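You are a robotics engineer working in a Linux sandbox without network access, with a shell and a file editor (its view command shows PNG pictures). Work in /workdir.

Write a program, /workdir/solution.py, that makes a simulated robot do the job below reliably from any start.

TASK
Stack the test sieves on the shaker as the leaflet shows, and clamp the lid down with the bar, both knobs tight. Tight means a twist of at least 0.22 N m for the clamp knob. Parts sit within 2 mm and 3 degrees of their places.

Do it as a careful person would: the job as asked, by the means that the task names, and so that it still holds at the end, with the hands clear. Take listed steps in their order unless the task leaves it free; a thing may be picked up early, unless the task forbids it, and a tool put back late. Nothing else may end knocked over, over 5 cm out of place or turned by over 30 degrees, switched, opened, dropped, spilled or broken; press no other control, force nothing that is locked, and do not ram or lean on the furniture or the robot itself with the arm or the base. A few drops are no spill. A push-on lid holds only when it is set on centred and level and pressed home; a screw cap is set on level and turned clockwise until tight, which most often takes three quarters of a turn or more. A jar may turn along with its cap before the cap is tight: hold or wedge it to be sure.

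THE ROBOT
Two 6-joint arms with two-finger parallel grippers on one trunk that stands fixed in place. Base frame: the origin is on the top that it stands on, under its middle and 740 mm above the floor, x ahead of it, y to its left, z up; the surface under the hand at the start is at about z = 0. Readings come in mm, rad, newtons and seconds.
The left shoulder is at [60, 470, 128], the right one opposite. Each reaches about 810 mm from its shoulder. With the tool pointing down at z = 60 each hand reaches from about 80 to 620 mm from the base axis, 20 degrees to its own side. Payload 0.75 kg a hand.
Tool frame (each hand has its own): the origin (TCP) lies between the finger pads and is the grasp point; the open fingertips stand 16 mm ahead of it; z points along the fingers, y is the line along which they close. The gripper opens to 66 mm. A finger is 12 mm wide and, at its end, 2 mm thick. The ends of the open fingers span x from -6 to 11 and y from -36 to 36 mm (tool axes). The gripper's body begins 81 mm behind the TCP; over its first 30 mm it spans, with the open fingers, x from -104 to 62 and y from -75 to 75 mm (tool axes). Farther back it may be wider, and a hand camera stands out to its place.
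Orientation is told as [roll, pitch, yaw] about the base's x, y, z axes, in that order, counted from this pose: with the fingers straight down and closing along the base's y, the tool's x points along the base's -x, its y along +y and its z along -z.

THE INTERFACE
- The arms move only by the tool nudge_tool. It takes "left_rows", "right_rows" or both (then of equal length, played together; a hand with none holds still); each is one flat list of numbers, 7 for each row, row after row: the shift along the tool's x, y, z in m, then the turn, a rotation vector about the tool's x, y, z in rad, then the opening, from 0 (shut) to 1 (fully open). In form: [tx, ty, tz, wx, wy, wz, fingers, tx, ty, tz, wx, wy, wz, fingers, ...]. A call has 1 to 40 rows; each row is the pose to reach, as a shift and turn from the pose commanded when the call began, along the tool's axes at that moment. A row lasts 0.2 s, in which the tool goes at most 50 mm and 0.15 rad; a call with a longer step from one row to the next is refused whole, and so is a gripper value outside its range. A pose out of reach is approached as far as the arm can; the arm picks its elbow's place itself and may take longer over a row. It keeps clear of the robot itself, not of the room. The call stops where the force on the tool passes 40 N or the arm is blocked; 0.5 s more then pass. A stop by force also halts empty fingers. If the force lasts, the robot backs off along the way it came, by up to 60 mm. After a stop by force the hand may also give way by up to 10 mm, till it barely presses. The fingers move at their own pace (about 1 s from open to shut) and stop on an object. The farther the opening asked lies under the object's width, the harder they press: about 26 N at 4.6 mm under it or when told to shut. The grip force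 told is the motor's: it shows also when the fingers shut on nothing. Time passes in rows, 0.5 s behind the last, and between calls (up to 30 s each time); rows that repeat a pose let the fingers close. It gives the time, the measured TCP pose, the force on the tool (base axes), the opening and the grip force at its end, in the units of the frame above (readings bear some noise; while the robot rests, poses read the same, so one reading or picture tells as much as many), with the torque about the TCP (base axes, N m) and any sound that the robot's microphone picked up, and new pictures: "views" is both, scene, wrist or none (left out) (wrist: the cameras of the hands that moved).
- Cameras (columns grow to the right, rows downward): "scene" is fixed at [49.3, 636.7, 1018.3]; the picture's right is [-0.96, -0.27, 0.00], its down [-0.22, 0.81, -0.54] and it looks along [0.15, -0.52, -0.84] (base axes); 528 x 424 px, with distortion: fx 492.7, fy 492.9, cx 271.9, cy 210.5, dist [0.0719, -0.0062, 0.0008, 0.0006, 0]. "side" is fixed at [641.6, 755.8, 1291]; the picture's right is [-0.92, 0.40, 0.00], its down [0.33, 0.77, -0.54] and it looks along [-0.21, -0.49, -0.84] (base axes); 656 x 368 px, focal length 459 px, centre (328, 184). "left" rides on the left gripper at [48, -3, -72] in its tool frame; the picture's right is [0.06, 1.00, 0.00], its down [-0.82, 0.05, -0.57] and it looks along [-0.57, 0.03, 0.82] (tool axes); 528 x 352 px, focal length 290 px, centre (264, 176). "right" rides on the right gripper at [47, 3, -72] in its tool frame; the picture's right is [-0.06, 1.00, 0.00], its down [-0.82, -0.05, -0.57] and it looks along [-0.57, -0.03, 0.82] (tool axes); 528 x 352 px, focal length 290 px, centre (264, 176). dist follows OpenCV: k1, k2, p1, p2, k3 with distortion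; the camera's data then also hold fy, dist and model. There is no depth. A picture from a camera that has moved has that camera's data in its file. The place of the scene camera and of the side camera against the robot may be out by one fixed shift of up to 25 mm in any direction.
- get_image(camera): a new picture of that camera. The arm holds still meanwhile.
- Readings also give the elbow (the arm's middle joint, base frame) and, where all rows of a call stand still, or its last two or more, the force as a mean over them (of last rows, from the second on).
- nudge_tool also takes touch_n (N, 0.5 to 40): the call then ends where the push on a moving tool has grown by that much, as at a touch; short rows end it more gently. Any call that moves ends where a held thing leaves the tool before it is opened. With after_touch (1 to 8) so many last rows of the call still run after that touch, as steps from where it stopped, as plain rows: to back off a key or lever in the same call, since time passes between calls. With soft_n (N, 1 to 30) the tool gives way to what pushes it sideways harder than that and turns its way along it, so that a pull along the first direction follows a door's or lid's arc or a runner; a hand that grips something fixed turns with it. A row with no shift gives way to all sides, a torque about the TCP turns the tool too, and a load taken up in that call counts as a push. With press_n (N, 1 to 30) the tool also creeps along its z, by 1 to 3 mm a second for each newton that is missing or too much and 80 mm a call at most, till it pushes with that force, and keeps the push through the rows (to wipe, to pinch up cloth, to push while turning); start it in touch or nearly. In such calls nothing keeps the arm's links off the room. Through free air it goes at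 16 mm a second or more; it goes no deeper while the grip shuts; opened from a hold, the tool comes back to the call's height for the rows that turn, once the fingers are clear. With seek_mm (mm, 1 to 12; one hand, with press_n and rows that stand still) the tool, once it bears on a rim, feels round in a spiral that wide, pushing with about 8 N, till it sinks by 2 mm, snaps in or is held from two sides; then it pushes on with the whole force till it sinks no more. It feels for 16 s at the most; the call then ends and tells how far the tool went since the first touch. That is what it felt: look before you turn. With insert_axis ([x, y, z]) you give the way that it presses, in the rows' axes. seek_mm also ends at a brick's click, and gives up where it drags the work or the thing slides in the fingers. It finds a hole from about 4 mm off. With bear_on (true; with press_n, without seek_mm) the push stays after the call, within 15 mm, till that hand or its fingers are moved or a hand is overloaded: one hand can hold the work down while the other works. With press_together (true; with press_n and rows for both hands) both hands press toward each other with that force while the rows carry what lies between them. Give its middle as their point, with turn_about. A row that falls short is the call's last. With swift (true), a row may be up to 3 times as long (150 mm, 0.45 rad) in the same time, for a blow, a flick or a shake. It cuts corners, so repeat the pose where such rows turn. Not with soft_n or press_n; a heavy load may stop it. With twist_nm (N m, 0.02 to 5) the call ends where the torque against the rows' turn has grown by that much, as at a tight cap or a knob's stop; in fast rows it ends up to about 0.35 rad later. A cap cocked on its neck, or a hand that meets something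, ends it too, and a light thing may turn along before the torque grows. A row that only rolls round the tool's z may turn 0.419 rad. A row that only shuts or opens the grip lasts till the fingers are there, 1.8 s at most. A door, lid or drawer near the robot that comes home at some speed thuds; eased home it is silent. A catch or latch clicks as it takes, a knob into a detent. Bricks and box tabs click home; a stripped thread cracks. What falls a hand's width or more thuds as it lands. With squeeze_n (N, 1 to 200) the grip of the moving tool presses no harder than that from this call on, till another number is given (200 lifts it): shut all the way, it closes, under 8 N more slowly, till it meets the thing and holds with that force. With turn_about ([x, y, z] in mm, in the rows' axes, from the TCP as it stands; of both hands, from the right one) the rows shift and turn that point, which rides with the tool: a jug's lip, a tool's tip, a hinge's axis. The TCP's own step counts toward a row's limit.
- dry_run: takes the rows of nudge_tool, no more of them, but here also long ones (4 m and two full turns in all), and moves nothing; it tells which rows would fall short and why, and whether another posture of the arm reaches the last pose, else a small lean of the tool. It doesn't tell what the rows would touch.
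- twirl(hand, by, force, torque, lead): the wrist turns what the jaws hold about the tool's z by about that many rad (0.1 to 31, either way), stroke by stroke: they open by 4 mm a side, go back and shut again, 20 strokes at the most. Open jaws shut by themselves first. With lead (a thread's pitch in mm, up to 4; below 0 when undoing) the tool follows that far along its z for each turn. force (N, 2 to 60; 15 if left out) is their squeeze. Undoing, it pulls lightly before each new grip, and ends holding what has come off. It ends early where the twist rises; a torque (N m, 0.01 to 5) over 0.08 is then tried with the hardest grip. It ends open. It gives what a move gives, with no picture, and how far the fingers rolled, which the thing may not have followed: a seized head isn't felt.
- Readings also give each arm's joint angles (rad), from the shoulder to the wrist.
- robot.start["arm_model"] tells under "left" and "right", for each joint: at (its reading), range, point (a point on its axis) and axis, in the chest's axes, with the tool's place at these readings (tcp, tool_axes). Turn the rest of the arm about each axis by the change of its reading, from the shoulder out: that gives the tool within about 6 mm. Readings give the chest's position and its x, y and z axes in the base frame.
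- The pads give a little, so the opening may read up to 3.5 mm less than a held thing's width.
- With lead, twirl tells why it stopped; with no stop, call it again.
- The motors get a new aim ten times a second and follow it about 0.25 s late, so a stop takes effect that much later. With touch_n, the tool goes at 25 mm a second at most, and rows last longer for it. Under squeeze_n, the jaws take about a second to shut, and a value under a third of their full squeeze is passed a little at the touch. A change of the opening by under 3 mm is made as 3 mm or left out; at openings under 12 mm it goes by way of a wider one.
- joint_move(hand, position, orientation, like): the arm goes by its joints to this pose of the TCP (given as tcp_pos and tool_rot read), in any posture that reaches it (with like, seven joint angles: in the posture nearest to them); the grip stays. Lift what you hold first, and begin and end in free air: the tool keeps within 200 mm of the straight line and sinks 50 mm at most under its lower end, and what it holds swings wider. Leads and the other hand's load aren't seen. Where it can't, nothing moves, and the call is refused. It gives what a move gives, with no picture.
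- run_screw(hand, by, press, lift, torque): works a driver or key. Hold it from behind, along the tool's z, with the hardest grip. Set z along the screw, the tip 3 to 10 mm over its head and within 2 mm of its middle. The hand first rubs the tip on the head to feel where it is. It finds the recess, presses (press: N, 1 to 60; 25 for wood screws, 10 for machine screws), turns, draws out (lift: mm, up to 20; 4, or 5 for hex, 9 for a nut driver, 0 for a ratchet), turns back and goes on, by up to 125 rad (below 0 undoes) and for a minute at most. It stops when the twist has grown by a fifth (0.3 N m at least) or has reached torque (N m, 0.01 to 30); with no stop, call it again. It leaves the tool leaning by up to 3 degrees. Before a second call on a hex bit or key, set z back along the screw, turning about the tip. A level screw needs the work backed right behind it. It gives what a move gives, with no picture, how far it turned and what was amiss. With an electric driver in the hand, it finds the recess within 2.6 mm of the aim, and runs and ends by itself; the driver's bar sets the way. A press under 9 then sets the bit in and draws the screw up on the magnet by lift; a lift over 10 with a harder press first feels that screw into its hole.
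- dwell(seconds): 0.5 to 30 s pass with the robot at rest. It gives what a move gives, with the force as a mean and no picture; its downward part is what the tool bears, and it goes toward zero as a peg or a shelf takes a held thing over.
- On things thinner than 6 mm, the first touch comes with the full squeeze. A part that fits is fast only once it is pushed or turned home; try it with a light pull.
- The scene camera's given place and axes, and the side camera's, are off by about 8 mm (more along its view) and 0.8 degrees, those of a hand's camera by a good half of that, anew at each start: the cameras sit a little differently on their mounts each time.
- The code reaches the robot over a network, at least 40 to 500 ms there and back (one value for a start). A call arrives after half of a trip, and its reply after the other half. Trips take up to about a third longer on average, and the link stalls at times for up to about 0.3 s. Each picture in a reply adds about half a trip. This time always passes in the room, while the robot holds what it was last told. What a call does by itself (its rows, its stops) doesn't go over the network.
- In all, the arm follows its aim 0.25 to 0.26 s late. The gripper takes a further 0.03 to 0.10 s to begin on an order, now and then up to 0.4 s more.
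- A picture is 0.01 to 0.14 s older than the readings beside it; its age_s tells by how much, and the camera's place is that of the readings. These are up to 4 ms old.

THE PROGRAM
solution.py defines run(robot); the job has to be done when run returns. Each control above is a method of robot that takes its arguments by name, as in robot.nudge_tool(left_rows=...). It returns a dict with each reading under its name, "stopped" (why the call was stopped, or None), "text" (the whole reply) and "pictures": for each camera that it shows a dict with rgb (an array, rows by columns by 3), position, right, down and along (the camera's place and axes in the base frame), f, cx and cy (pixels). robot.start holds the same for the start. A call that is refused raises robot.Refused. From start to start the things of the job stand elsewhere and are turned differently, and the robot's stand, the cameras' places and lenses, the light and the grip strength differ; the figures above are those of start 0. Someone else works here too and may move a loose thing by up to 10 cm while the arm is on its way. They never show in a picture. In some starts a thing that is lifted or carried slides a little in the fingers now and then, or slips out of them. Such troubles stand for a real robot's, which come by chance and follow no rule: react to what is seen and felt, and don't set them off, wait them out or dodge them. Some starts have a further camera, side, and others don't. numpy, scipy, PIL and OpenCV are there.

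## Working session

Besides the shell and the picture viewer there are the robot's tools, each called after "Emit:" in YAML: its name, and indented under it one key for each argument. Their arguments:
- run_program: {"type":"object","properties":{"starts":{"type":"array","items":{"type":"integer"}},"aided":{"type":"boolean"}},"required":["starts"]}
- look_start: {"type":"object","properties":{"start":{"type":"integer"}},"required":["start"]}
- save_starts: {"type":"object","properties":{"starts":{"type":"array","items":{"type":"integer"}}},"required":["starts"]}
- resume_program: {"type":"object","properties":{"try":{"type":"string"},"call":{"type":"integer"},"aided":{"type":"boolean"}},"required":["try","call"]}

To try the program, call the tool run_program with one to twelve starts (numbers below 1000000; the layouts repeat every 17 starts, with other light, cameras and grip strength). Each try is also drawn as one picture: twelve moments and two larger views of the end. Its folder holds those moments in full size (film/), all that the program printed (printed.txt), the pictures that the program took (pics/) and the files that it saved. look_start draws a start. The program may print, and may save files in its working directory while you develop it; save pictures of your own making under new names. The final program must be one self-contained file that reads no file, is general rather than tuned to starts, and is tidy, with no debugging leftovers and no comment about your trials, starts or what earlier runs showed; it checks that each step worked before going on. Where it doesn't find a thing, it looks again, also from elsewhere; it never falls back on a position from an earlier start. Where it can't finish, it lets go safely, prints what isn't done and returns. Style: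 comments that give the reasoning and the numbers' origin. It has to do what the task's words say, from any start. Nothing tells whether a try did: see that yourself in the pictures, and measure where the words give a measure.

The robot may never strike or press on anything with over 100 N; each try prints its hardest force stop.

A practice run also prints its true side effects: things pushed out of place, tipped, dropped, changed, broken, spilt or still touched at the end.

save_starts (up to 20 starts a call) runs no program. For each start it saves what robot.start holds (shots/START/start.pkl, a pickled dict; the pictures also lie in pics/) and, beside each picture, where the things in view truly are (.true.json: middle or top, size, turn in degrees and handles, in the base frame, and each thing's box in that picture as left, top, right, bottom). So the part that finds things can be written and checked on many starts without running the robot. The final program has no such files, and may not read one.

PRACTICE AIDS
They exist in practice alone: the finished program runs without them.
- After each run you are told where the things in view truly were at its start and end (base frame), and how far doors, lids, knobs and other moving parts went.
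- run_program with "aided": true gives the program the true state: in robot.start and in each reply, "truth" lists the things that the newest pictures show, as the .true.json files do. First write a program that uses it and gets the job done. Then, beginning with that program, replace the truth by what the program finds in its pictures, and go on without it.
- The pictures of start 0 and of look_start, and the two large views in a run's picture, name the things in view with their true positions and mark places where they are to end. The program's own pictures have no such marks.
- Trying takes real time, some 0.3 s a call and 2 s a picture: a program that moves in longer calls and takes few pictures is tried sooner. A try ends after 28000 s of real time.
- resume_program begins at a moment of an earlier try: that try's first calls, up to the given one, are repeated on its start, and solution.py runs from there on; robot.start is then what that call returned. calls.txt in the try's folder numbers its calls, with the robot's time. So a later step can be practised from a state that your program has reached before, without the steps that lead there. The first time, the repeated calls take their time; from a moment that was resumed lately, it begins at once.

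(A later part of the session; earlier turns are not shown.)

```bash
cd /workdir && cat src/f_parts.py
```

```text
# ---------------------------------------------------------------- the parts
# Sizes (mm) are from fits to close hand-camera pictures.  A part's frame lies under its middle, z up.

class Overhead:
    """A picture's tones as seen from straight above, for things about 16 mm over a level."""

    CELL = 2.0

    def __init__(self, view, level=0.0):
        self.view, eye = view, view.camera.p
        reach = min(420, 1.3 * (eye[2] - level))
        middle = eye + np.clip(view.on_plane(view.centre, level) - eye, -0.35 * reach, 0.35 * reach)
        self.grid = flat_grid(middle, reach, self.CELL, level + 16)
        self.uv = view.pixels(self.grid)
        # Seen flatter than 35 degrees, things smear too much for flat templates.
        self.seen = (view.sees(self.uv) & (unit(eye - self.grid)[..., 2] > 0.57)).astype(np.float32)

    def ring(self, tone, inner, outer, least=0.7, unseen=0.0):
        """The mean of a tone over a ring (mm) round each cell, where at least so much of the ring is seen."""
        mean = disc_mean(sample(tone, self.uv), self.seen, inner / self.CELL, outer / self.CELL, least)
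        return np.nan_to_num(mean, nan=unseen)

    def poses(self, score, least):
        return [Pose(self.grid[at] - 16 * UP) for at in peaks_of(score, least, 30 / self.CELL)[:4]]


TILTS = (0, -10, 10, -20, 20, -30, 30)  # of the hand about its closing line, which leaves the pads upright
TIP_CORNERS = np.array([[-3.5, 0, 16], [8.0, 0, 16]])
PAD_MIDDLE = np.array([2.8, 0, 9.0])  # of the part of the pads that touches


def pinches(place, yaw=0.0, touch=PAD_MIDDLE):
    """Hand poses at each tilt with a point of the pads over a place and the fingertips' lowest corner at its height."""
    R = hand_axes(yaw, np.radians(TILTS))
    return Pose(place - np.c_[(R @ touch)[:, :2], (R @ TIP_CORNERS.T)[:, 2].min(1)], R)


def close_by(eye):
    """1 if the eye is near enough to a part for its small features to show (a pixel under 0.6 mm), else 0."""
    return int(np.linalg.norm(eye) < 175)


class Part:
    """A loose part.  Its pose is None while it isn't known where it lies."""

    radius = height = 0.0
    thickness = 0.0  # between the pads
    engagement = 0.0  # how far it drops over or into what it is set on
    seated_within = 4.0  # mm of its place's height: half of what it would stand too high otherwise
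    best_tilt = 0  # of the hand that holds it
    turns = np.radians(np.arange(0, 360, 10))  # about its own z, after which it is as before
    lies_at, spread = 0.0, np.array([15, 15, 1.5, 0.006, 0.006, 1e-4])  # its height on the bench; that pose's doubt
    # What a fit has to reach: the share of its edges found, the agreement of its faces, the bare bench round it.
    # Each lies between what the part itself gives and what the leaflet's drawings or other parts give.
    proof = (0.0, 0.0, 0.0)

    def __init__(self, name):
        self.name, self.pose, self.placed = name, None, False
        self.last_seen, self.askew = None, False  # askew: it has fallen or is cocked, and may lie anyhow

    def lose(self, place, askew=False):
        self.pose, self.placed, self.last_seen, self.askew = None, False, place, askew or self.askew

    @property
    def opening(self):
        return self.thickness + 20

    def likeness(self, view):
        return None

    def fit(self, view, guess, spread, within, starts=(None,)):
        """Its best pose in the picture, looked for within so many mm of the guess, or of each of other starts."""
        reach = np.clip(within * view.f / np.linalg.norm(guess.p - view.camera.p), 3, 24)
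        reaches, likeness = np.geomspace(reach, 2, 3 + int(reach / 4)), self.likeness(view)
        return best_of(fit_shape(view, self.edges, guess, spread, reaches, likeness, start) for start in starts)

    def fit_askew(self, view, guess, tilt):
        """Its pose about a guess, where it may be off its level, and tipped any way by about tilt (rad)."""
        spread = np.r_[self.spread[:2], 40 * tilt, tilt, tilt, self.spread[5]]
        tipped = [guess.moved(np.r_[tilt * (20 * out + 30 * UP), tilt * along]) for _, along, out in zip(*circle(1, 0, 6))]
        return best_of(self.fit(view, guess, spread, within, [guess] + tipped) for within in (2.5, 6))

    def fit_lying(self, view, guess):
        """Its pose about a guess: on the bench or, if it may be askew and that fits clearly better, tipped."""
        # Heights from afar are vague, so they are not carried over.
        lying = Pose(guess.p * [1, 1, 0] + self.lies_at * UP, turn(2, guess.yaw()))
        starts = [guess] + [lying.shifted(by * UP) for by in {-self.lies_at, self.lies_at}]
        flat = best_of(self.fit(view, lying, self.spread, within, starts) for within in (3, 9))
        tipped = self.askew and self.fit_askew(view, guess, 0.15)
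        return tipped if tipped and tipped.score > 1.15 * flat.score else flat

    def fits_in(self, view, levels):
        """Its poses wherever the picture shows something like it: on the bench or, if it fell, at any of the levels."""
        levels = [level for level in levels if level < view.camera.p[2] - 80 and self.askew]
        return [self.fit_lying(view, guess) for level in {0, *levels} for guess in self.candidates(view.overhead(level))]

    def agreement(self, view, pose):
        """How well (0 to 1) the worst of its faces in view shows the tone that it would have at this pose."""
        shown = (view.mean_at(tone, pose(points), None) for points, tone in self.faces(view))
        return min((value for value in shown if value is not None), default=0.0)

    def bench_round(self, view, pose):
        """The share of bare bench just outside its outline."""
        edges = self.edges(pose.inverse()(view.camera.p[None])[0])
        return view.mean_at(view.tones.bare, pose(edges.points + 9 * edges.out)[:edges.first_run])

    def proven(self, view, fit, new=False):
        """Whether the fit shows this part.  Less will do where it is expected; elsewhere it also has to stand free."""
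        say('     ', self.name, fit.pose.p, 'lean', fit.pose.lean(), 'share', fit.share, 'iv', fit.in_view, 'ag', self.agreement(view, fit.pose), 'br', self.bench_round(view, fit.pose), 'new' * new) if VERBOSE else 0  #DBG
        in_view, share, agreement, bench = (0.75, *self.proof) if new else (0.4, 0.8 * self.proof[0], 0.7 * self.proof[1], -1)
        return (fit.in_view > in_view and fit.share > share and self.agreement(view, fit.pose) > agreement
                and (self.askew or self.bench_round(view, fit.pose) > bench))

    def pinched(self, hold):
        """Where the closing pads push it, from this pose in the tool's frame."""
        return hold.shifted([0, -hold(np.array([[0, 0, self.height - 5]]))[0, 1], 0])

    def footprint(self):
        return np.vstack([circle(share * self.radius, 0, 12)[0] for share in (0.4, 0.85)])

    def balls(self):
        """Balls (x, y, z, radius) that fill it."""
        return np.c_[circle(self.radius - 12, self.height / 2, 10)[0], np.full(10, self.height / 2)]

    def solids(self):
        axis = self.pose.R[:, 2]
        middle = self.pose.p + axis * self.height / 2
        flat, aslant = abs(axis[2]), np.hypot(*axis[:2])
        return [Prism(middle, middle[2] + flat * self.height / 2 + aslant * self.radius, self.radius + aslant * 3)]


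class Dish(Part):
    """The pan or a sieve: a 20 mm wall on a tapered skirt that drops into the one below."""

    radius, inner, height, thickness, engagement = 40.2, 38.1, 27.0, 2.5, 7.0
    floor_radius, floor = 34.5, 8.0
    pinch_radius = 38.6  # a little inside the wall's middle, for the inner pad bridges its curve
    seated_within = 2.2  # resting on the rim below, a dish is 4 mm too high and leans by 6 degrees or more
    best_tilt = 20  # with the camera raised by this, the whole rim is in the picture

    def floor_outline(self, eye, cue, count=60):
        """As much of the edge of the floor or mesh as shows over the rim, with the ledge round it as its inside."""
        points, along, out = circle(self.floor_radius, self.floor, count)
        at_rim = eye + (points - eye) * (self.height - eye[2]) / (self.floor - eye[2])
        shows = np.hypot(at_rim[:, 0], at_rim[:, 1]) < self.inner - 1.5
        return points[shows], along[shows], -out[shows], cue

    def grasps(self):
        # It is wider than the hand opens, so its wall is pinched, with the tips 4 mm over the mesh.
        both = [pinches(np.array([0, side * self.pinch_radius, 14.0])) for side in (-1, 1)]
        return Pose(np.vstack([each.p for each in both]), np.vstack([each.R for each in both]))

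    def pinched(self, hold):
        x, y, _ = hold(np.array([[0, 0, self.height - 6]]))[0]
        return hold.shifted([PAD_MIDDLE[0] - x, np.sign(y) * self.pinch_radius - y, 0])


class Pan(Dish):
    proof = (0.6, 0.5, 0.62)

    def edges(self, eye):
        # Its polished outside mirrors the bench, so only the rim and the floor show.
        return Edges((*circle(self.radius, self.height, 96), ANY), (*circle(self.inner, self.height, 60), ANY),
                     self.floor_outline(eye, ANY))

    def faces(self, view):
        return [(circle(radius, self.height, 24)[0], view.tones.pale) for radius in (6, 20, 30, 37)]

    def candidates(self, overhead):
        tones = overhead.view.tones
        score = (overhead.ring(tones.pale, 0, 34) - 2 * overhead.ring(tones.dark, 0, 18)
                 - overhead.ring(1 - tones.bare, 48, 58, 0.4, 1))
        return overhead.poses(score, 0.35)


class Sieve(Dish):
    floor_radius = 34.0  # the painted skirt shows through the mesh, which makes the ledge look wider
    proof = (0.33, 0.42, 0.3)

    def __init__(self, name, hue, saturation):
        super().__init__(name + " sieve")
        self.hue, self.saturation = hue, saturation

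    def likeness(self, view):
        return view.tones.hued(self.hue, self.saturation)

    def edges(self, eye):
        # Where the glossy outside faces the eye, it shows now the paint and now the bench: leave that out.
        points, along, out = circle(self.radius, self.height, 96)
        away = out @ eye < self.radius + 0.05 * eye[2]
        lip = circle(self.inner, self.height, 96)
        behind = eye + (lip[0] - eye) * (self.floor - eye[2]) / (self.height - eye[2])
        over_mesh = np.hypot(behind[:, 0], behind[:, 1]) < self.floor_radius - 1
        over_wall = np.hypot(behind[:, 0], behind[:, 1]) > self.inner + 2
        return Edges((points[away], along[away], out[away], COLOUR),
                     (lip[0][over_mesh], lip[1][over_mesh], -lip[2][over_mesh], COLOUR),
                     (*(each[over_wall][::2] for each in lip), DARK), self.floor_outline(eye, COLOUR, 72 * close_by(eye)))

    def faces(self, view):
        paint = self.likeness(view)
        # From afar the rim is a pixel wide and blurred: take the best of the pixels about it.
        return [(circle(38.7, self.height, 36)[0], cv2.dilate(paint, np.ones((3, 3), np.uint8))),
                (circle(12, 17, 12)[0], 1 - paint)]

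    def candidates(self, overhead):
        paint = self.likeness(overhead.view)
        score = overhead.ring(paint, 35, 42, 0.55) - overhead.ring(paint, 0, 20, 0.3) - overhead.ring(paint, 56, 62, 0.3)
        return overhead.poses(score, 0.22)


class Lid(Part):
    radius, height, thickness, engagement, disc_top = 40.0, 26.0, 24.0, 7.0, 10.0
    seated_within, proof = Dish.seated_within, (0.65, 0.2, 0.5)

    def grasps(self):
        return pinches((self.disc_top + 3) * UP)

    def edges(self, eye):
        points, along, out, cue = drum_outline(eye, self.radius, 8.5, 9.5, ANY, 96)
        clear = ~behind_column(eye, points, (0, 0), self.thickness / 2 + 1, self.height + 1)
        return Edges((points[clear], along[clear], out[clear], cue),
                     drum_outline(eye, self.thickness / 2, self.disc_top, self.height, DARK, 36))

    def faces(self, view):
        return [(circle(32, self.disc_top, 24)[0], view.tones.pale), (circle(7, self.height, 12)[0], view.tones.dark)]

    def candidates(self, overhead):
        tones = overhead.view.tones
        score = (np.minimum(overhead.ring(tones.pale, 20, 34), overhead.ring(tones.dark, 0, 10))
                 - overhead.ring(1 - tones.bare, 48, 58, 0.4, 1))
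        return overhead.poses(score, 0.3)


class Knob(Part):
    radius, height, thickness, engagement, boss, bore = 17.8, 20.0, 36.0, 1.0, 6.0, 4.2
    proof = (0.75, 0.3, 0.6)

    def grasps(self):
        return pinches((self.boss + 1) * UP, touch=PAD_MIDDLE * UP)  # on the wrist's axis, to be turned by it

    def edges(self, eye):
        # From close by its bore shows, which still places it where its outline is lost against the black bar.
        return Edges(drum_outline(eye, self.radius, self.boss, self.height, DARK, 60),
                     (*circle(self.bore, self.height, 36 * close_by(eye)), ANY))

    def faces(self, view):
        return [(circle(radius, self.height, 16)[0], view.tones.dark) for radius in (8, 14)]

    def candidates(self, overhead):
        tones = overhead.view.tones
        score = np.minimum(overhead.ring(tones.dark, 0, 16), overhead.ring(tones.bare, 26, 34, 0.5)) \
            - overhead.ring(tones.dark, 24, 30, 0.5)
        return overhead.poses(score, 0.45)


class Bar(Part):
    """It lies along its own y, as it does on the posts."""

    half, height, hole = (15.0, 95.0), 12.0, 5.0
    radius, thickness, engagement = half[0], 2 * half[0], STUD_TOP - POST_SHOULDER
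    turns = np.array([0, np.pi])
    lies_at, spread = 7.0, np.array([15, 15, 7, 0.06, 0.06, 0.1])  # it may lie on its rest, or lean on it
    proof = (0.8, 0.4, 0.3)

    def grasps(self):
        # Off the bench its height is less sure, but there is room for the fingertips to go deeper.
        return pinches((2.5 if self.pose.p[2] < 4 else 0.5) * UP, np.pi / 2)

    def edges(self, eye):
        runs = []
        for axis, count in ((0, 48), (1, 14)):
            for side in (-1, 1):
                out, along = side * np.eye(3)[axis], np.eye(3)[1 - axis]
                line = out * self.half[axis] + np.linspace(-0.95, 0.95, count)[:, None] * along * self.half[1 - axis]
                runs.append((line + (0 if out @ eye > self.half[axis] else self.height) * UP, along, out, BLACK))
        holes = [(*circle(self.hole, self.height, 16 * close_by(eye), (0, y)), ANY) for y in (-POST_Y, POST_Y)]
        return Edges(*runs, *holes)

    def faces(self, view):
        dark, green = view.tones.dark, view.tones.green
        on, off = np.maximum(dark, 0.6 * (1 - green)), 1 - dark * (1 - green)  # under a lamp it is pale, but not green
        # Lines across it, just inside and outside its ends, show whether it has been pushed lengthwise.
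        lines = [((x, -88), (x, 88), on) for x in (-9, 9)]
        lines += [((-9, side * y), (9, side * y), tone) for side in (-1, 1) for y, tone in ((89, on), (112, off))]
        return [(np.linspace([*first, self.height], [*last, self.height], 30), tone) for first, last, tone in lines]

    def candidates(self, overhead):
        dark, seen = sample(overhead.view.tones.dark, overhead.uv)[::2, ::2].copy(), overhead.seen[::2, ::2].copy()
        x, y = np.meshgrid(*[np.arange(-112, 113, 2 * overhead.CELL)] * 2, indexing="ij")
        yaws, scores = np.radians(np.arange(0, 180, 6)), []
        for yaw in yaws:
            across, along = np.abs(np.cos(yaw) * x + np.sin(yaw) * y), np.abs(np.cos(yaw) * y - np.sin(yaw) * x)
            on, beside, beyond = (masked_mean(dark, seen, kernel, least) for kernel, least in (
                ((across < 13) & (along < 93), 0.7), ((np.abs(across - 30) < 6) & (along < 93), 0.4),
                ((across < 13) & (np.abs(along - 106) < 6), 0.25)))
            scores.append(np.nan_to_num(on - beside - 0.3 * beyond))
        return [Pose(overhead.grid[::2, ::2][at] - 10 * UP, turn(2, yaws[np.argmax(scores, 0)[at]]))
                for at in peaks_of(np.max(scores, 0), 0.6, 12)[:3]]

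    def footprint(self):
        return np.array([[x, y, 0] for x in (-12, 12) for y in np.linspace(-90, 90, 13)])

    def balls(self):
        return np.array([[x, y, 6, 8] for x in (-8, 8) for y in np.linspace(-88, 88, 11)])

    def solids(self):
        ends = self.pose(np.array([[0, side * self.half[1], self.height] for side in (-1, 1)]))[:, 2]
        return [Prism(self.pose.p, ends.max(), half=self.half, yaw=self.pose.yaw(), low=ends.min() - self.height)]


# The leaflet's order from the pan up, finest mesh first, with the hue (degrees) and
# saturation of each sieve's paint as Tones counts them.
SIEVE_PAINTS = {"purple": (-64, 0.55), "yellow": (76, 1.0), "blue": (-111, 0.8), "red": (33, 1.1),
                "green": (163, 0.55), "orange": (52, 1.1)}
VERBOSE = True  #DBG


# ---------------------------------------------------------------- the bench's map

class BenchMap:
    """Where pictures have shown bare bench, and from that, what else stands on it."""

    def __init__(self):
        self.grid = flat_grid((0, 0), MAP_HALF, MAP_CELL, 0)
        self.bare, self.pale, self.seen = np.zeros((3,) + self.grid.shape[:2], np.float32)
        self.explained = np.zeros(self.seen.shape, bool)  # by the robot, the shaker, or a part that lies or lay there

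    def shown(self, view):
        """The cells that the picture shows from well above, and their pixels."""
        eye, uv = view.camera.p, view.pixels(self.grid)
        seen = view.sees(uv) & (unit(eye - self.grid)[..., 2] > 0.55)
        for y in (-POST_Y, POST_Y):  # the polished posts mirror the bench and would pass for it
            seen[seen] = ~behind_column(eye, self.grid[seen], (0, y), POST_RADIUS + 2, STUD_TOP)
        return seen, uv

    def add(self, view):
        seen, uv = self.shown(view)
        # Seen past a tall thing from one side, a cell is bare though that thing hides it from another.
        self.bare = np.maximum(self.bare, seen * cv2.blur(sample(view.tones.bare, uv), (3, 3)))
        self.pale += seen * sample(view.tones.pale, uv)
        self.seen += seen

    def explain(self, solids, within):
        self.explained |= gaps(self.grid + 5 * UP, solids) < within

    def leaflet(self):
        """The Tent whose front foot best parts bare bench from paper, with bare bench at its ends; or None."""
        seen = ((self.seen > 0) & ~(self.explained & (self.bare < 0.5))).astype(np.float32)
        paper = (self.pale / np.maximum(self.seen, 1) * (1 - self.bare)).astype(np.float32)
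        x, y = np.meshgrid(*[np.arange(-260, 261, MAP_CELL)] * 2, indexing="ij")
        best, tent = 0.0, None
        for yaw in np.radians(np.arange(-24, 25, 2)):
            back, along = np.cos(yaw) * x + np.sin(yaw) * y, np.abs(np.cos(yaw) * y - np.sin(yaw) * x) - Tent.half_length
            before = masked_mean(self.bare, seen, (np.abs(back + 10) < 10) & (along < 0), 0.2)
            behind = masked_mean(paper - self.bare, seen, (np.abs(back - 12) < 12) & (along < 0), 0.2)
            beside = masked_mean(self.bare, seen, (np.abs(back - 20) < 20) & (np.abs(along - 15) < 15), 0.2)
            score = np.nan_to_num(before + behind + np.nan_to_num(beside) - 1.7)
            at = np.unravel_index(score.argmax(), score.shape)
            if score[at] > best:
                best, tent = score[at], Tent(Pose(self.grid[at], turn(2, yaw)))
        say('tent', best, tent and tent.back.inverse().p, tent and np.degrees(tent.back.inverse().yaw()))  #DBG
        return tent

    def furniture(self):
        """The leaflet, and any other unexplained thing of a jar's breadth, which is taken to be as tall as it."""
        tent = self.leaflet()
        strange = (self.seen > 0) & (self.bare < 0.5) & ~self.explained
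        if tent:
            strange &= gaps(self.grid, [tent]) > 40
        # A 65 mm disc fits into a jar, but not into the bar's flat rest or the cable.
        strange = cv2.morphologyEx(strange.astype(np.uint8), cv2.MORPH_OPEN, disc(13))
        return [Patches(strange > 0, Tent.top)] + ([tent] if tent else [])
```

```bash
cd /workdir && cat src/g_cell.py; cat runs/025*/say.txt | cut -c1-200
```

```text
# ---------------------------------------------------------------- getting about and finding things

SHAKER_SOLIDS = [Prism((0, 0), PLATE_Z, half=BODY_HALF), Prism((0, 0), RING_TOP, RING_OUTER),
                 Prism((0, 0), 8.0, half=(14, 138))]  # the last: the tabs that it is screwed down by
POSTS = [Prism((0, y), STUD_TOP, POST_RADIUS) for y in (-POST_Y, POST_Y)]
UNKNOWN_BENCH = layer(Tent.top + 3)  # before the survey, the tallest thing, the leaflet, may be anywhere


def combinations(*values):
    return [grid.ravel() for grid in np.meshgrid(*values)]


def poses_facing(arm, target, distances, rolls=(0,)):
    """Hand poses from all round whose camera sees the target just over the fingertips."""
    yaw, pitch, roll, distance = combinations(np.radians(np.arange(-180, 180, 15)), np.radians(np.arange(-40, 36, 15)),
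                                              np.radians(rolls), distances)
    camera = arm.camera_in_hand()
    R = hand_axes(yaw, pitch, roll)
    return Pose(target - np.einsum("nij,nj->ni", R, camera.p + distance[:, None] * (camera.R @ unit(np.array([0, -0.2, 1])))), R)


def at_ease(arm, q):
    """Joint angles that leave room for corrections and keep the wrist away from its singular, straight posture."""
    return (arm.chain.slack(q) > 0.06) & (np.abs(np.nan_to_num(q[..., 3])) < 1.3) & (np.nan_to_num(q[..., 4]) > 0.35)


class Cell:
    """The two arms, and what is known about the bench."""

    def __init__(self, robot):
        self.robot = robot
        self.arms = [Arm(robot, "left"), Arm(robot, "right")]
        self.dishes = [Pan("pan")] + [Sieve(name, *paint) for name, paint in SIEVE_PAINTS.items()]
        self.lid, self.bar, self.knobs = Lid("lid"), Bar("bar"), [Knob("knob"), Knob("knob")]
        self.parts = self.dishes + [self.lid, self.bar] + self.knobs
        self.map, self.furniture = BenchMap(), [UNKNOWN_BENCH]

    @property
    def stack_top(self):
        return max([part.pose.p[2] + part.height for part in self.dishes + [self.lid] if part.placed], default=0.0)

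    def other(self, arm):
        return self.arms[arm is self.arms[0]]

    def solids(self, arm, but=()):
        """Everything that this arm has to keep clear of while the other one is parked."""
        mast, hand = arm.base().p, self.other(arm).pose_at(HOME).p
        solids = [Prism(mast, 1e3, 20), Prism(mast, 70, 48), Prism(hand, 1e3, 110, low=hand[2] - 20)]
        for each in self.arms:
            solids += [Prism(each.shoulder, 22, 105), Prism(each.shoulder, 160, 65)]
        return solids + SHAKER_SOLIDS + POSTS + self.furniture + [
            solid for part in self.parts if part.pose and part not in but for solid in part.solids()]

    def travel(self, arm, q, pace=ROW_MM):
        """Take the arm to these joint angles round whatever is in the way."""
        load = None
        if arm.held:
            load = arm.held.balls()
            load[:, :3] = arm.hold(load[:, :3])
        # Parts get moved about by others, so all of the bench counts as covered with them.
        solids = [solid for solid in self.solids(arm) if solid.top > Dish.height + 3] + [layer(Dish.height)]
        way = next(filter(None, (find_route(arm, q, solids, load, margin) for margin in (18, 14, 10, 6))), None)
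        trouble = "there is no free way" if way is None else next(filter(None, (arm.swing(each, pace) for each in way)), None)
        if trouble:
            arm.shunned.append(q)
            raise Setback("the %s arm was held up: %s" % (arm.name, trouble))

    def park(self, arm):
        if np.abs(arm.q - HOME)[:5].max() > 0.1:
            self.travel(arm, np.r_[HOME[:5], np.clip(arm.q[5], -1.5, 1.5)])

    def take_turn(self, arm):
        """Only one arm is out over the bench at a time."""
        self.park(self.other(arm))

    # -- the shaker, and with it the arms' calibration

    def first_sight(self, arm):
        """Look across the middle of the bench, from one place after another, until the shaker shows."""
        side = arm.chain.sign
        arm.calibration[BASE][:2] = (-330, 0)  # for now, the middle of what both arms reach
        for x, y, yaw, pitch in ((230, -170, 1.0, -0.17), (330, -220, 1.57, -0.1), (180, -260, 0.7, -0.1),
                                 (200, -100, 0.6, -0.2), (420, -200, 2.1, -0.1), (200, -60, 1.2, -0.3)):
            self.travel(arm, arm.chain.inverse(Pose([x, y * side, 325], hand_axes(yaw * side, pitch))))
            view = arm.look()
            fit = find_shaker(view, 320, np.radians(np.arange(-90, 90, 10)))
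            if fit:
                arm.sightings.append(Sighting(view, fit))
                level = Pose(fit.pose.p * [1, 1, 0], turn(2, fit.pose.yaw()))
                arm.calibration[BASE] = (level.inverse() @ arm.base()).minus(Pose())
                recalibrate(arm)
                return
        raise Failure("the %s hand's camera doesn't find the shaker" % arm.name)

    def calibrate(self, arm, count):
        """Sight the shaker count more times, each from the posture most unlike those before."""
        poses = poses_facing(arm, 90 * UP, (190, 240, 290, 340), (-20, 0, 20))
        tried = [sighting.view.q for sighting in arm.sightings]
        wanted = len(tried) + count
        for _ in range(2 * count + 2):
            q = arm.angles_for(poses)
            q = q[at_ease(arm, q)]
            q = q[arm_clearance(arm, q, self.solids(arm) + [layer(Dish.height)], arm.width) > (20 if UNKNOWN_BENCH in self.furniture else 40)]
            if len(arm.sightings) >= wanted or not len(q):
                break
            # The wrist's last joint has the widest range and says least about the rest.
            tried.append(q[np.linalg.norm((q[:, None] - tried) * [2, 2, 1.5, 1, 1.5, 0.5], axis=-1).min(1).argmax()])
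            self.travel(arm, tried[-1])
            view = arm.look()
            fit = find_shaker(view, 80, (0, -0.1, 0.1))
            say(arm.name, len(q), tried[-1], fit and tw(fit.pose.minus(Pose())))  #DBG
            if fit:
                arm.sightings.append(Sighting(view, fit))
                recalibrate(arm)
        if len(arm.sightings) < wanted - 1:
            raise Failure("too few sightings of the shaker to calibrate the %s arm" % arm.name)
        recalibrate(arm, 3)
        say(arm.name, 'cal', np.degrees(arm.calibration[ZERO]), arm.calibration[6:9], np.degrees(arm.calibration[9:12]), arm.calibration[12:15], np.degrees(arm.calibration[15:]))  #DBG
        note('cal', name=arm.name, c=arm.calibration.copy())  #DBG

    # -- the parts on the bench

    def work_area(self):
        """Spots on the bench, 25 mm apart, that lie ahead of the robot and in reach of an arm."""
        spots = flat_grid((0, 0), 800, 25, 0).reshape(-1, 3)
        x, y, _ = self.arms[0].base().inverse()(spots).T
        out = np.min([np.linalg.norm((spots - arm.shoulder)[:, :2], axis=1) for arm in self.arms], 0)
        return spots[(out > 150) & (out < 660) & (x > 20) & (x < 620) & (np.abs(y) < 660)]

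    def sweep(self, arm, spots, weights):
        """Yield pictures from above, each from the posture that shows most of the spots' weight, and lower that."""
        waist, out, roll, pitch = combinations(np.arange(-0.5, 1.3, 0.2), (190, 290, 390, 470),
                                               np.radians(np.arange(-135, 181, 45)), np.radians([0, 17, 34]))
        way = arm.chain.sign * waist
        place = arm.chain.shoulder * [1, 1, 0] + np.c_[out * np.cos(way), out * np.sin(way), np.full(len(out), 330)]
        self.take_turn(arm)
        q = arm.chain.inverse(Pose(place, hand_axes(way + roll, pitch)))
        q = q[at_ease(arm, q)]
        q = q[arm_clearance(arm, q, self.solids(arm), FULL_OPENING) > 20]
        view, shows = arm.sightings[0].view, []
        # A spot counts only with a sieve's breadth of free picture round it, and seen from above.
        roomy = cv2.erode(view.free, disc(45))
        for camera in arm.pose_at(q) @ arm.camera_in_hand():
            uv = np.clip(np.rint(view.pixels(spots, camera)).astype(int), 0, np.array(roomy.shape[::-1]) - 1)
            shows.append((roomy[uv[:, 1], uv[:, 0]] > 0) & (unit(camera.p - spots)[:, 2] > 0.75)
                         & ~behind_column(camera.p, spots, (0, 0), 90, max(self.stack_top, 60))
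                         & ~behind_column(camera.p, spots, arm.shoulder[:2], 100, 400))
        shows = np.array(shows)
        while True:
            # Of postures that show about as much, take the nearest.
            best = (shows @ weights * (1 - 0.02 * np.abs(q - arm.q).max(1))).argmax()
            self.take_turn(arm)
            if arm.opening < FULL_OPENING:
                arm.grip(FULL_OPENING)
            self.travel(arm, q[best])
            weights[shows[best]] *= 0.1
            yield arm.look()

    def notice(self, view):
        """Bring what is known of the loose parts up to date with a picture.  Returns those that it shows."""
        shown = []
        for part in self.parts:
            if part.placed or part is view.arm.held:
                continue
            if part.pose:
                fit = part.fit_lying(view, part.pose)
                if part.proven(view, fit):
                    # A glimpse of an edge of it says less than what is known already.
                    part.pose = fit.pose if fit.in_view > 0.5 else part.pose
                    shown.append(part)
                    continue
                if view.mean_at(view.tones.bare, part.pose(part.footprint())) > 0.75:
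                    say('   gone', part.name)  #DBG
                    part.lose(part.pose.p)
                elif fit.in_view < 0.6:
                    continue
            others = [solid for solid in self.solids(view.arm, but=[part])
                      if not isinstance(solid, Patches) and solid is not UNKNOWN_BENCH]
            # A fallen part may lie on the shaker, on the stack or against another part, but not inside them.
            fits = [fit for fit in part.fits_in(view, (PLATE_Z, self.stack_top)) if part.proven(view, fit, new=True)
                    and gaps(fit.pose(np.array([[0, 0, 12]])), others) > (0 if part.askew else part.radius - 12)]
            if fits:
                part.pose = max(fits, key=lambda fit: fit.share).pose
                say('   found', part.name, part.pose.p, part.pose.lean())  #DBG
                shown.append(part)
        self.map.add(view)
        self.map.explain([solid for part in shown for solid in part.solids()], 40)
        return shown

    def survey(self):
        """Calibrate both arms on the shaker, and find the parts and whatever else stands on the bench."""
        for arm in self.arms:
            arm.swing(HOME)
        for arm in self.arms:
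            self.take_turn(arm)
            self.first_sight(arm)
            self.calibrate(arm, 5)
            spots = self.work_area()
            own_side = arm.base().inverse()(spots)[:, 1] * arm.chain.sign < 60
            views = list(islice(self.sweep(arm, spots, own_side.astype(float)), 6))
            # Seen from up there, most of any picture is bare bench.
            arm.bench_colour = np.median([np.median(view.image[view.free > 0], 0) for view in views], 0)
            for view in views:
                self.notice(view)
        for part in self.parts:
            if not part.pose:
                self.search(part)
        self.map.explain(SHAKER_SOLIDS, 50)
        # Next to the robot there are only its own feet and the bench's edge.
        self.map.explained |= self.arms[0].base().inverse()(self.map.grid)[..., 0] < 180
        self.furniture = self.map.furniture()
        # Now that the tall things are known, the hands can come down to where they will work.
        for arm in self.arms[::-1]:
            self.take_turn(arm)
            self.calibrate(arm, 4)

    def search(self, part):
        """Look for a part, first round where it last was, then all over the bench with both arms in turn."""
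        spots = self.work_area()
        weights = np.ones(len(spots))
        if part.last_seen is not None:
            weights += 300 * np.exp(-0.5 * (np.linalg.norm((spots - part.last_seen)[:, :2], axis=1) / 90) ** 2)
        middle = weights @ spots / weights.sum()
        for arm in 2 * sorted(self.arms, key=lambda arm: np.linalg.norm(arm.shoulder - middle)):
            for view in islice(self.sweep(arm, spots, weights), 4):
                self.notice(view)
                if part.pose:
                    return
        raise Failure("the %s is nowhere to be seen" % part.name)
[4]       knob [132.84  18.54   0.  ] lean 0.0 share 0.0 iv 0.0 ag 0.0 br 0.0 
[4]       knob [-40.23 181.84  -0.88] lean 0.05 share 1.0 iv 1.0 ag 0.99 br 1.0 
[4]   pick knob [ 0.13 -0.59 -0.2   0.03 -0.02 -0.  ] [-40.23 181.84  -0.88]
[5]    at [ 0.77  0.12  1.48 -0.01  0.05  0.28]
[6]       knob [132.84  18.54   0.  ] lean 0.0 share 0.0 iv 0.0 ag 0.0 br 0.0 
[6]       knob [-40.57 181.92  -0.58] lean 0.05 share 1.0 iv 1.0 ag 1.0 br 1.0 
[6]   pick knob [-0.34  0.08  0.3  -0.   -0.01 -0.  ] [-40.57 181.92  -0.58]
[9]    at [ 0.66 -0.16  0.86  0.04 -0.17  0.2 ]
[10]    width 34.0 26.5
[12]   hold  [62. 63.] w 34.0 [-0.52  0.22 -0.12 -0.04 -0.25 -0.05] share 0.96
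[12]   bring 10.19 [0.91 0.35 1.   0.09 1.78 1.81]
[12]    route 18 [[-40, 182, 66], [30, 166, 74], [118, 119, 81], [40, 101, 259], [5, 89, 280], [0, 78, 265]]
[18]   hold  [50. 53.] w 34.0 [ 0.29 -0.   -0.28 -0.08  0.19 -0.  ] share 0.78
[18] checkpoint over 18
[18] --- (0, 0) 0
[26] over [-0.36 -0.02  6.43] F [ 0. -1. -1.] w 34.0 [([327.0, 97.0, 245.0], 0, -58.0)]
[29]  down [-0.22  1.1  -0.6 ] F [ 5. -5.  4.] w 34.0 [([328.0, 98.0, 238.0], 0, -57.0)]
[32]  pulled [-0.9  2.1  7.6] F [ 1. -3.  0.] w 34.0 [([327.0, 99.0, 246.0], 0, -57.0)]
[34]   hold  [50. 53.] w 34.0 [-0.07  0.02 -0.23 -0.04  0.22 -0.01] share 0.76
[34] --- (1.5, 0) 0.3
[39] over [1.74 0.04 5.02] F [-4.  6. -6.] w 34.0 [([330.0, 97.0, 244.0], 0, -57.0)]
[42]  down [-0.34  0.9   0.39] F [-2.  2.  0.] w 33.8 [([328.0, 98.0, 238.0], 0, -56.0)]
[45]  turned [-0.46  0.87  0.37] F [-3.  3. -1.] w 33.8 [([328.0, 98.0, 238.0], 0, -73.0)]
[48]  pulled [-0.1   0.76  0.79] F [ -6.   9. -15.] w 33.8 [([328.0, 98.0, 238.0], 0, -73.0)]
[52]  back [-0.33  0.88  0.53] F [ 2. -1.  2.] w 33.8 [([328.0, 98.0, 238.0], 0, -55.0)]
[54]   hold  [52. 52.] w 33.8 [ 0.13 -0.01  0.37  0.03  0.48 -0.01] share 0.78
[54] --- (0, 1.5) 0.6
[59] over [0.1  1.77 7.08] F [-1.  1. -2.] w 33.8 [([328.0, 99.0, 245.0], 1, -56.0)]
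[62]  down [-0.35  0.94 -0.09] F [ 6. -8.  9.] w 33.8 [([328.0, 98.0, 238.0], 0, -56.0)]
[65]  turned [-0.46  1.    0.18] F [-10.  12. -13.] w 33.8 [([328.0, 98.0, 238.0], 0, -90.0)]
[68]  pulled [-0.21  0.92  0.23] F [ 5. -7.  1.] w 33.8 [([328.0, 98.0, 238.0], 0, -90.0)]
[72]  back [-0.17  0.59  0.28] F [-0.  0. -2.] w 33.8 [([328.0, 98.0, 238.0], 0, -52.0)]
[74]   hold  [50. 53.] w 33.8 [ 0.04 -0.04 -0.09 -0.1   0.33  0.02] share 0.75
[74] --- (0, -2.8) 1.2
[82] over [ 0.6  -2.81  6.36] F [ 1. -2. -1.] w 33.8 [([329.0, 95.0, 244.0], 1, -56.0)]
[85]  down [-0.67 -2.13  1.67] F [ 3. -5.  5.] w 33.8 [([328.0, 95.0, 239.0], 0, -56.0)]
[88]  turned [-1.63 -1.95  1.51] F [-1.  1.  0.] w 33.8 [([327.0, 95.0, 239.0], 1, -125.0)]
[91]  pulled [-2.47 -0.91 10.46] F [ 3. -4.  2.] w 33.8 [([326.0, 96.0, 248.0], 1, -125.0)]
[94]  back [-2.39 -0.68 10.97] F [-1.  1. -1.] w 33.8 [([326.0, 97.0, 249.0], 0, -50.0)]
[96]   hold  [52. 54.] w 33.8 [-0.1  -0.    0.13  0.01  0.02  0.  ] share 0.82
[96] --- (-2.8, 0) 1.2
[99] over [-2.68  0.26  5.89] F [-3.  4. -5.] w 33.8 [([325.0, 98.0, 244.0], 1, -56.0)]
[102]  down [-3.72  0.87  1.44] F [ 2. -2.  1.] w 33.8 [([324.0, 98.0, 239.0], 0, -56.0)]
[105]  turned [-3.92  1.04  1.43] F [ 3. -4.  4.] w 33.8 [([324.0, 98.0, 239.0], 1, -125.0)]
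[108]  pulled [-4.84  2.35  9.65] F [-2.  3. -4.] w 33.8 [([323.0, 99.0, 248.0], 1, -125.0)]
[111]  back [-4.99  2.54 10.32] F [ 1. -2. -0.] w 33.8 [([323.0, 100.0, 248.0], 0, -49.0)]
[113]   hold  [53. 54.] w 33.8 [-0.23  0.02  0.31 -0.01 -0.23  0.  ] share 0.81
[113] --- (2.8, 0) 1.2
[118] over [2.94 0.2  6.11] F [ 7. -9.  8.] w 33.8 [([331.0, 97.0, 244.0], 0, -56.0)]
[121]  down [2.41 0.24 1.28] F [ 10. -13.  14.] w 33.8 [([330.0, 97.0, 239.0], 1, -56.0)]
[124]  turned [ 1.32 -0.31  1.29] F [ 2. -1.  3.] w 33.8 [([329.0, 97.0, 239.0], 1, -124.0)]
[127]  pulled [0.56 0.86 8.04] F [ -7.   9. -10.] w 34.0 [([328.0, 98.0, 246.0], 4, -125.0)]
[130]  back [1.08 0.15 7.91] F [-3.  4. -4.] w 34.0 [([328.0, 96.0, 246.0], 4, -49.0)]
[132]   hold  [46. 54.] w 34.0 [ 0.17 -0.01  1.24  0.01  1.24 -0.02] share 0.73
[132] cpu 2.53 time None
```

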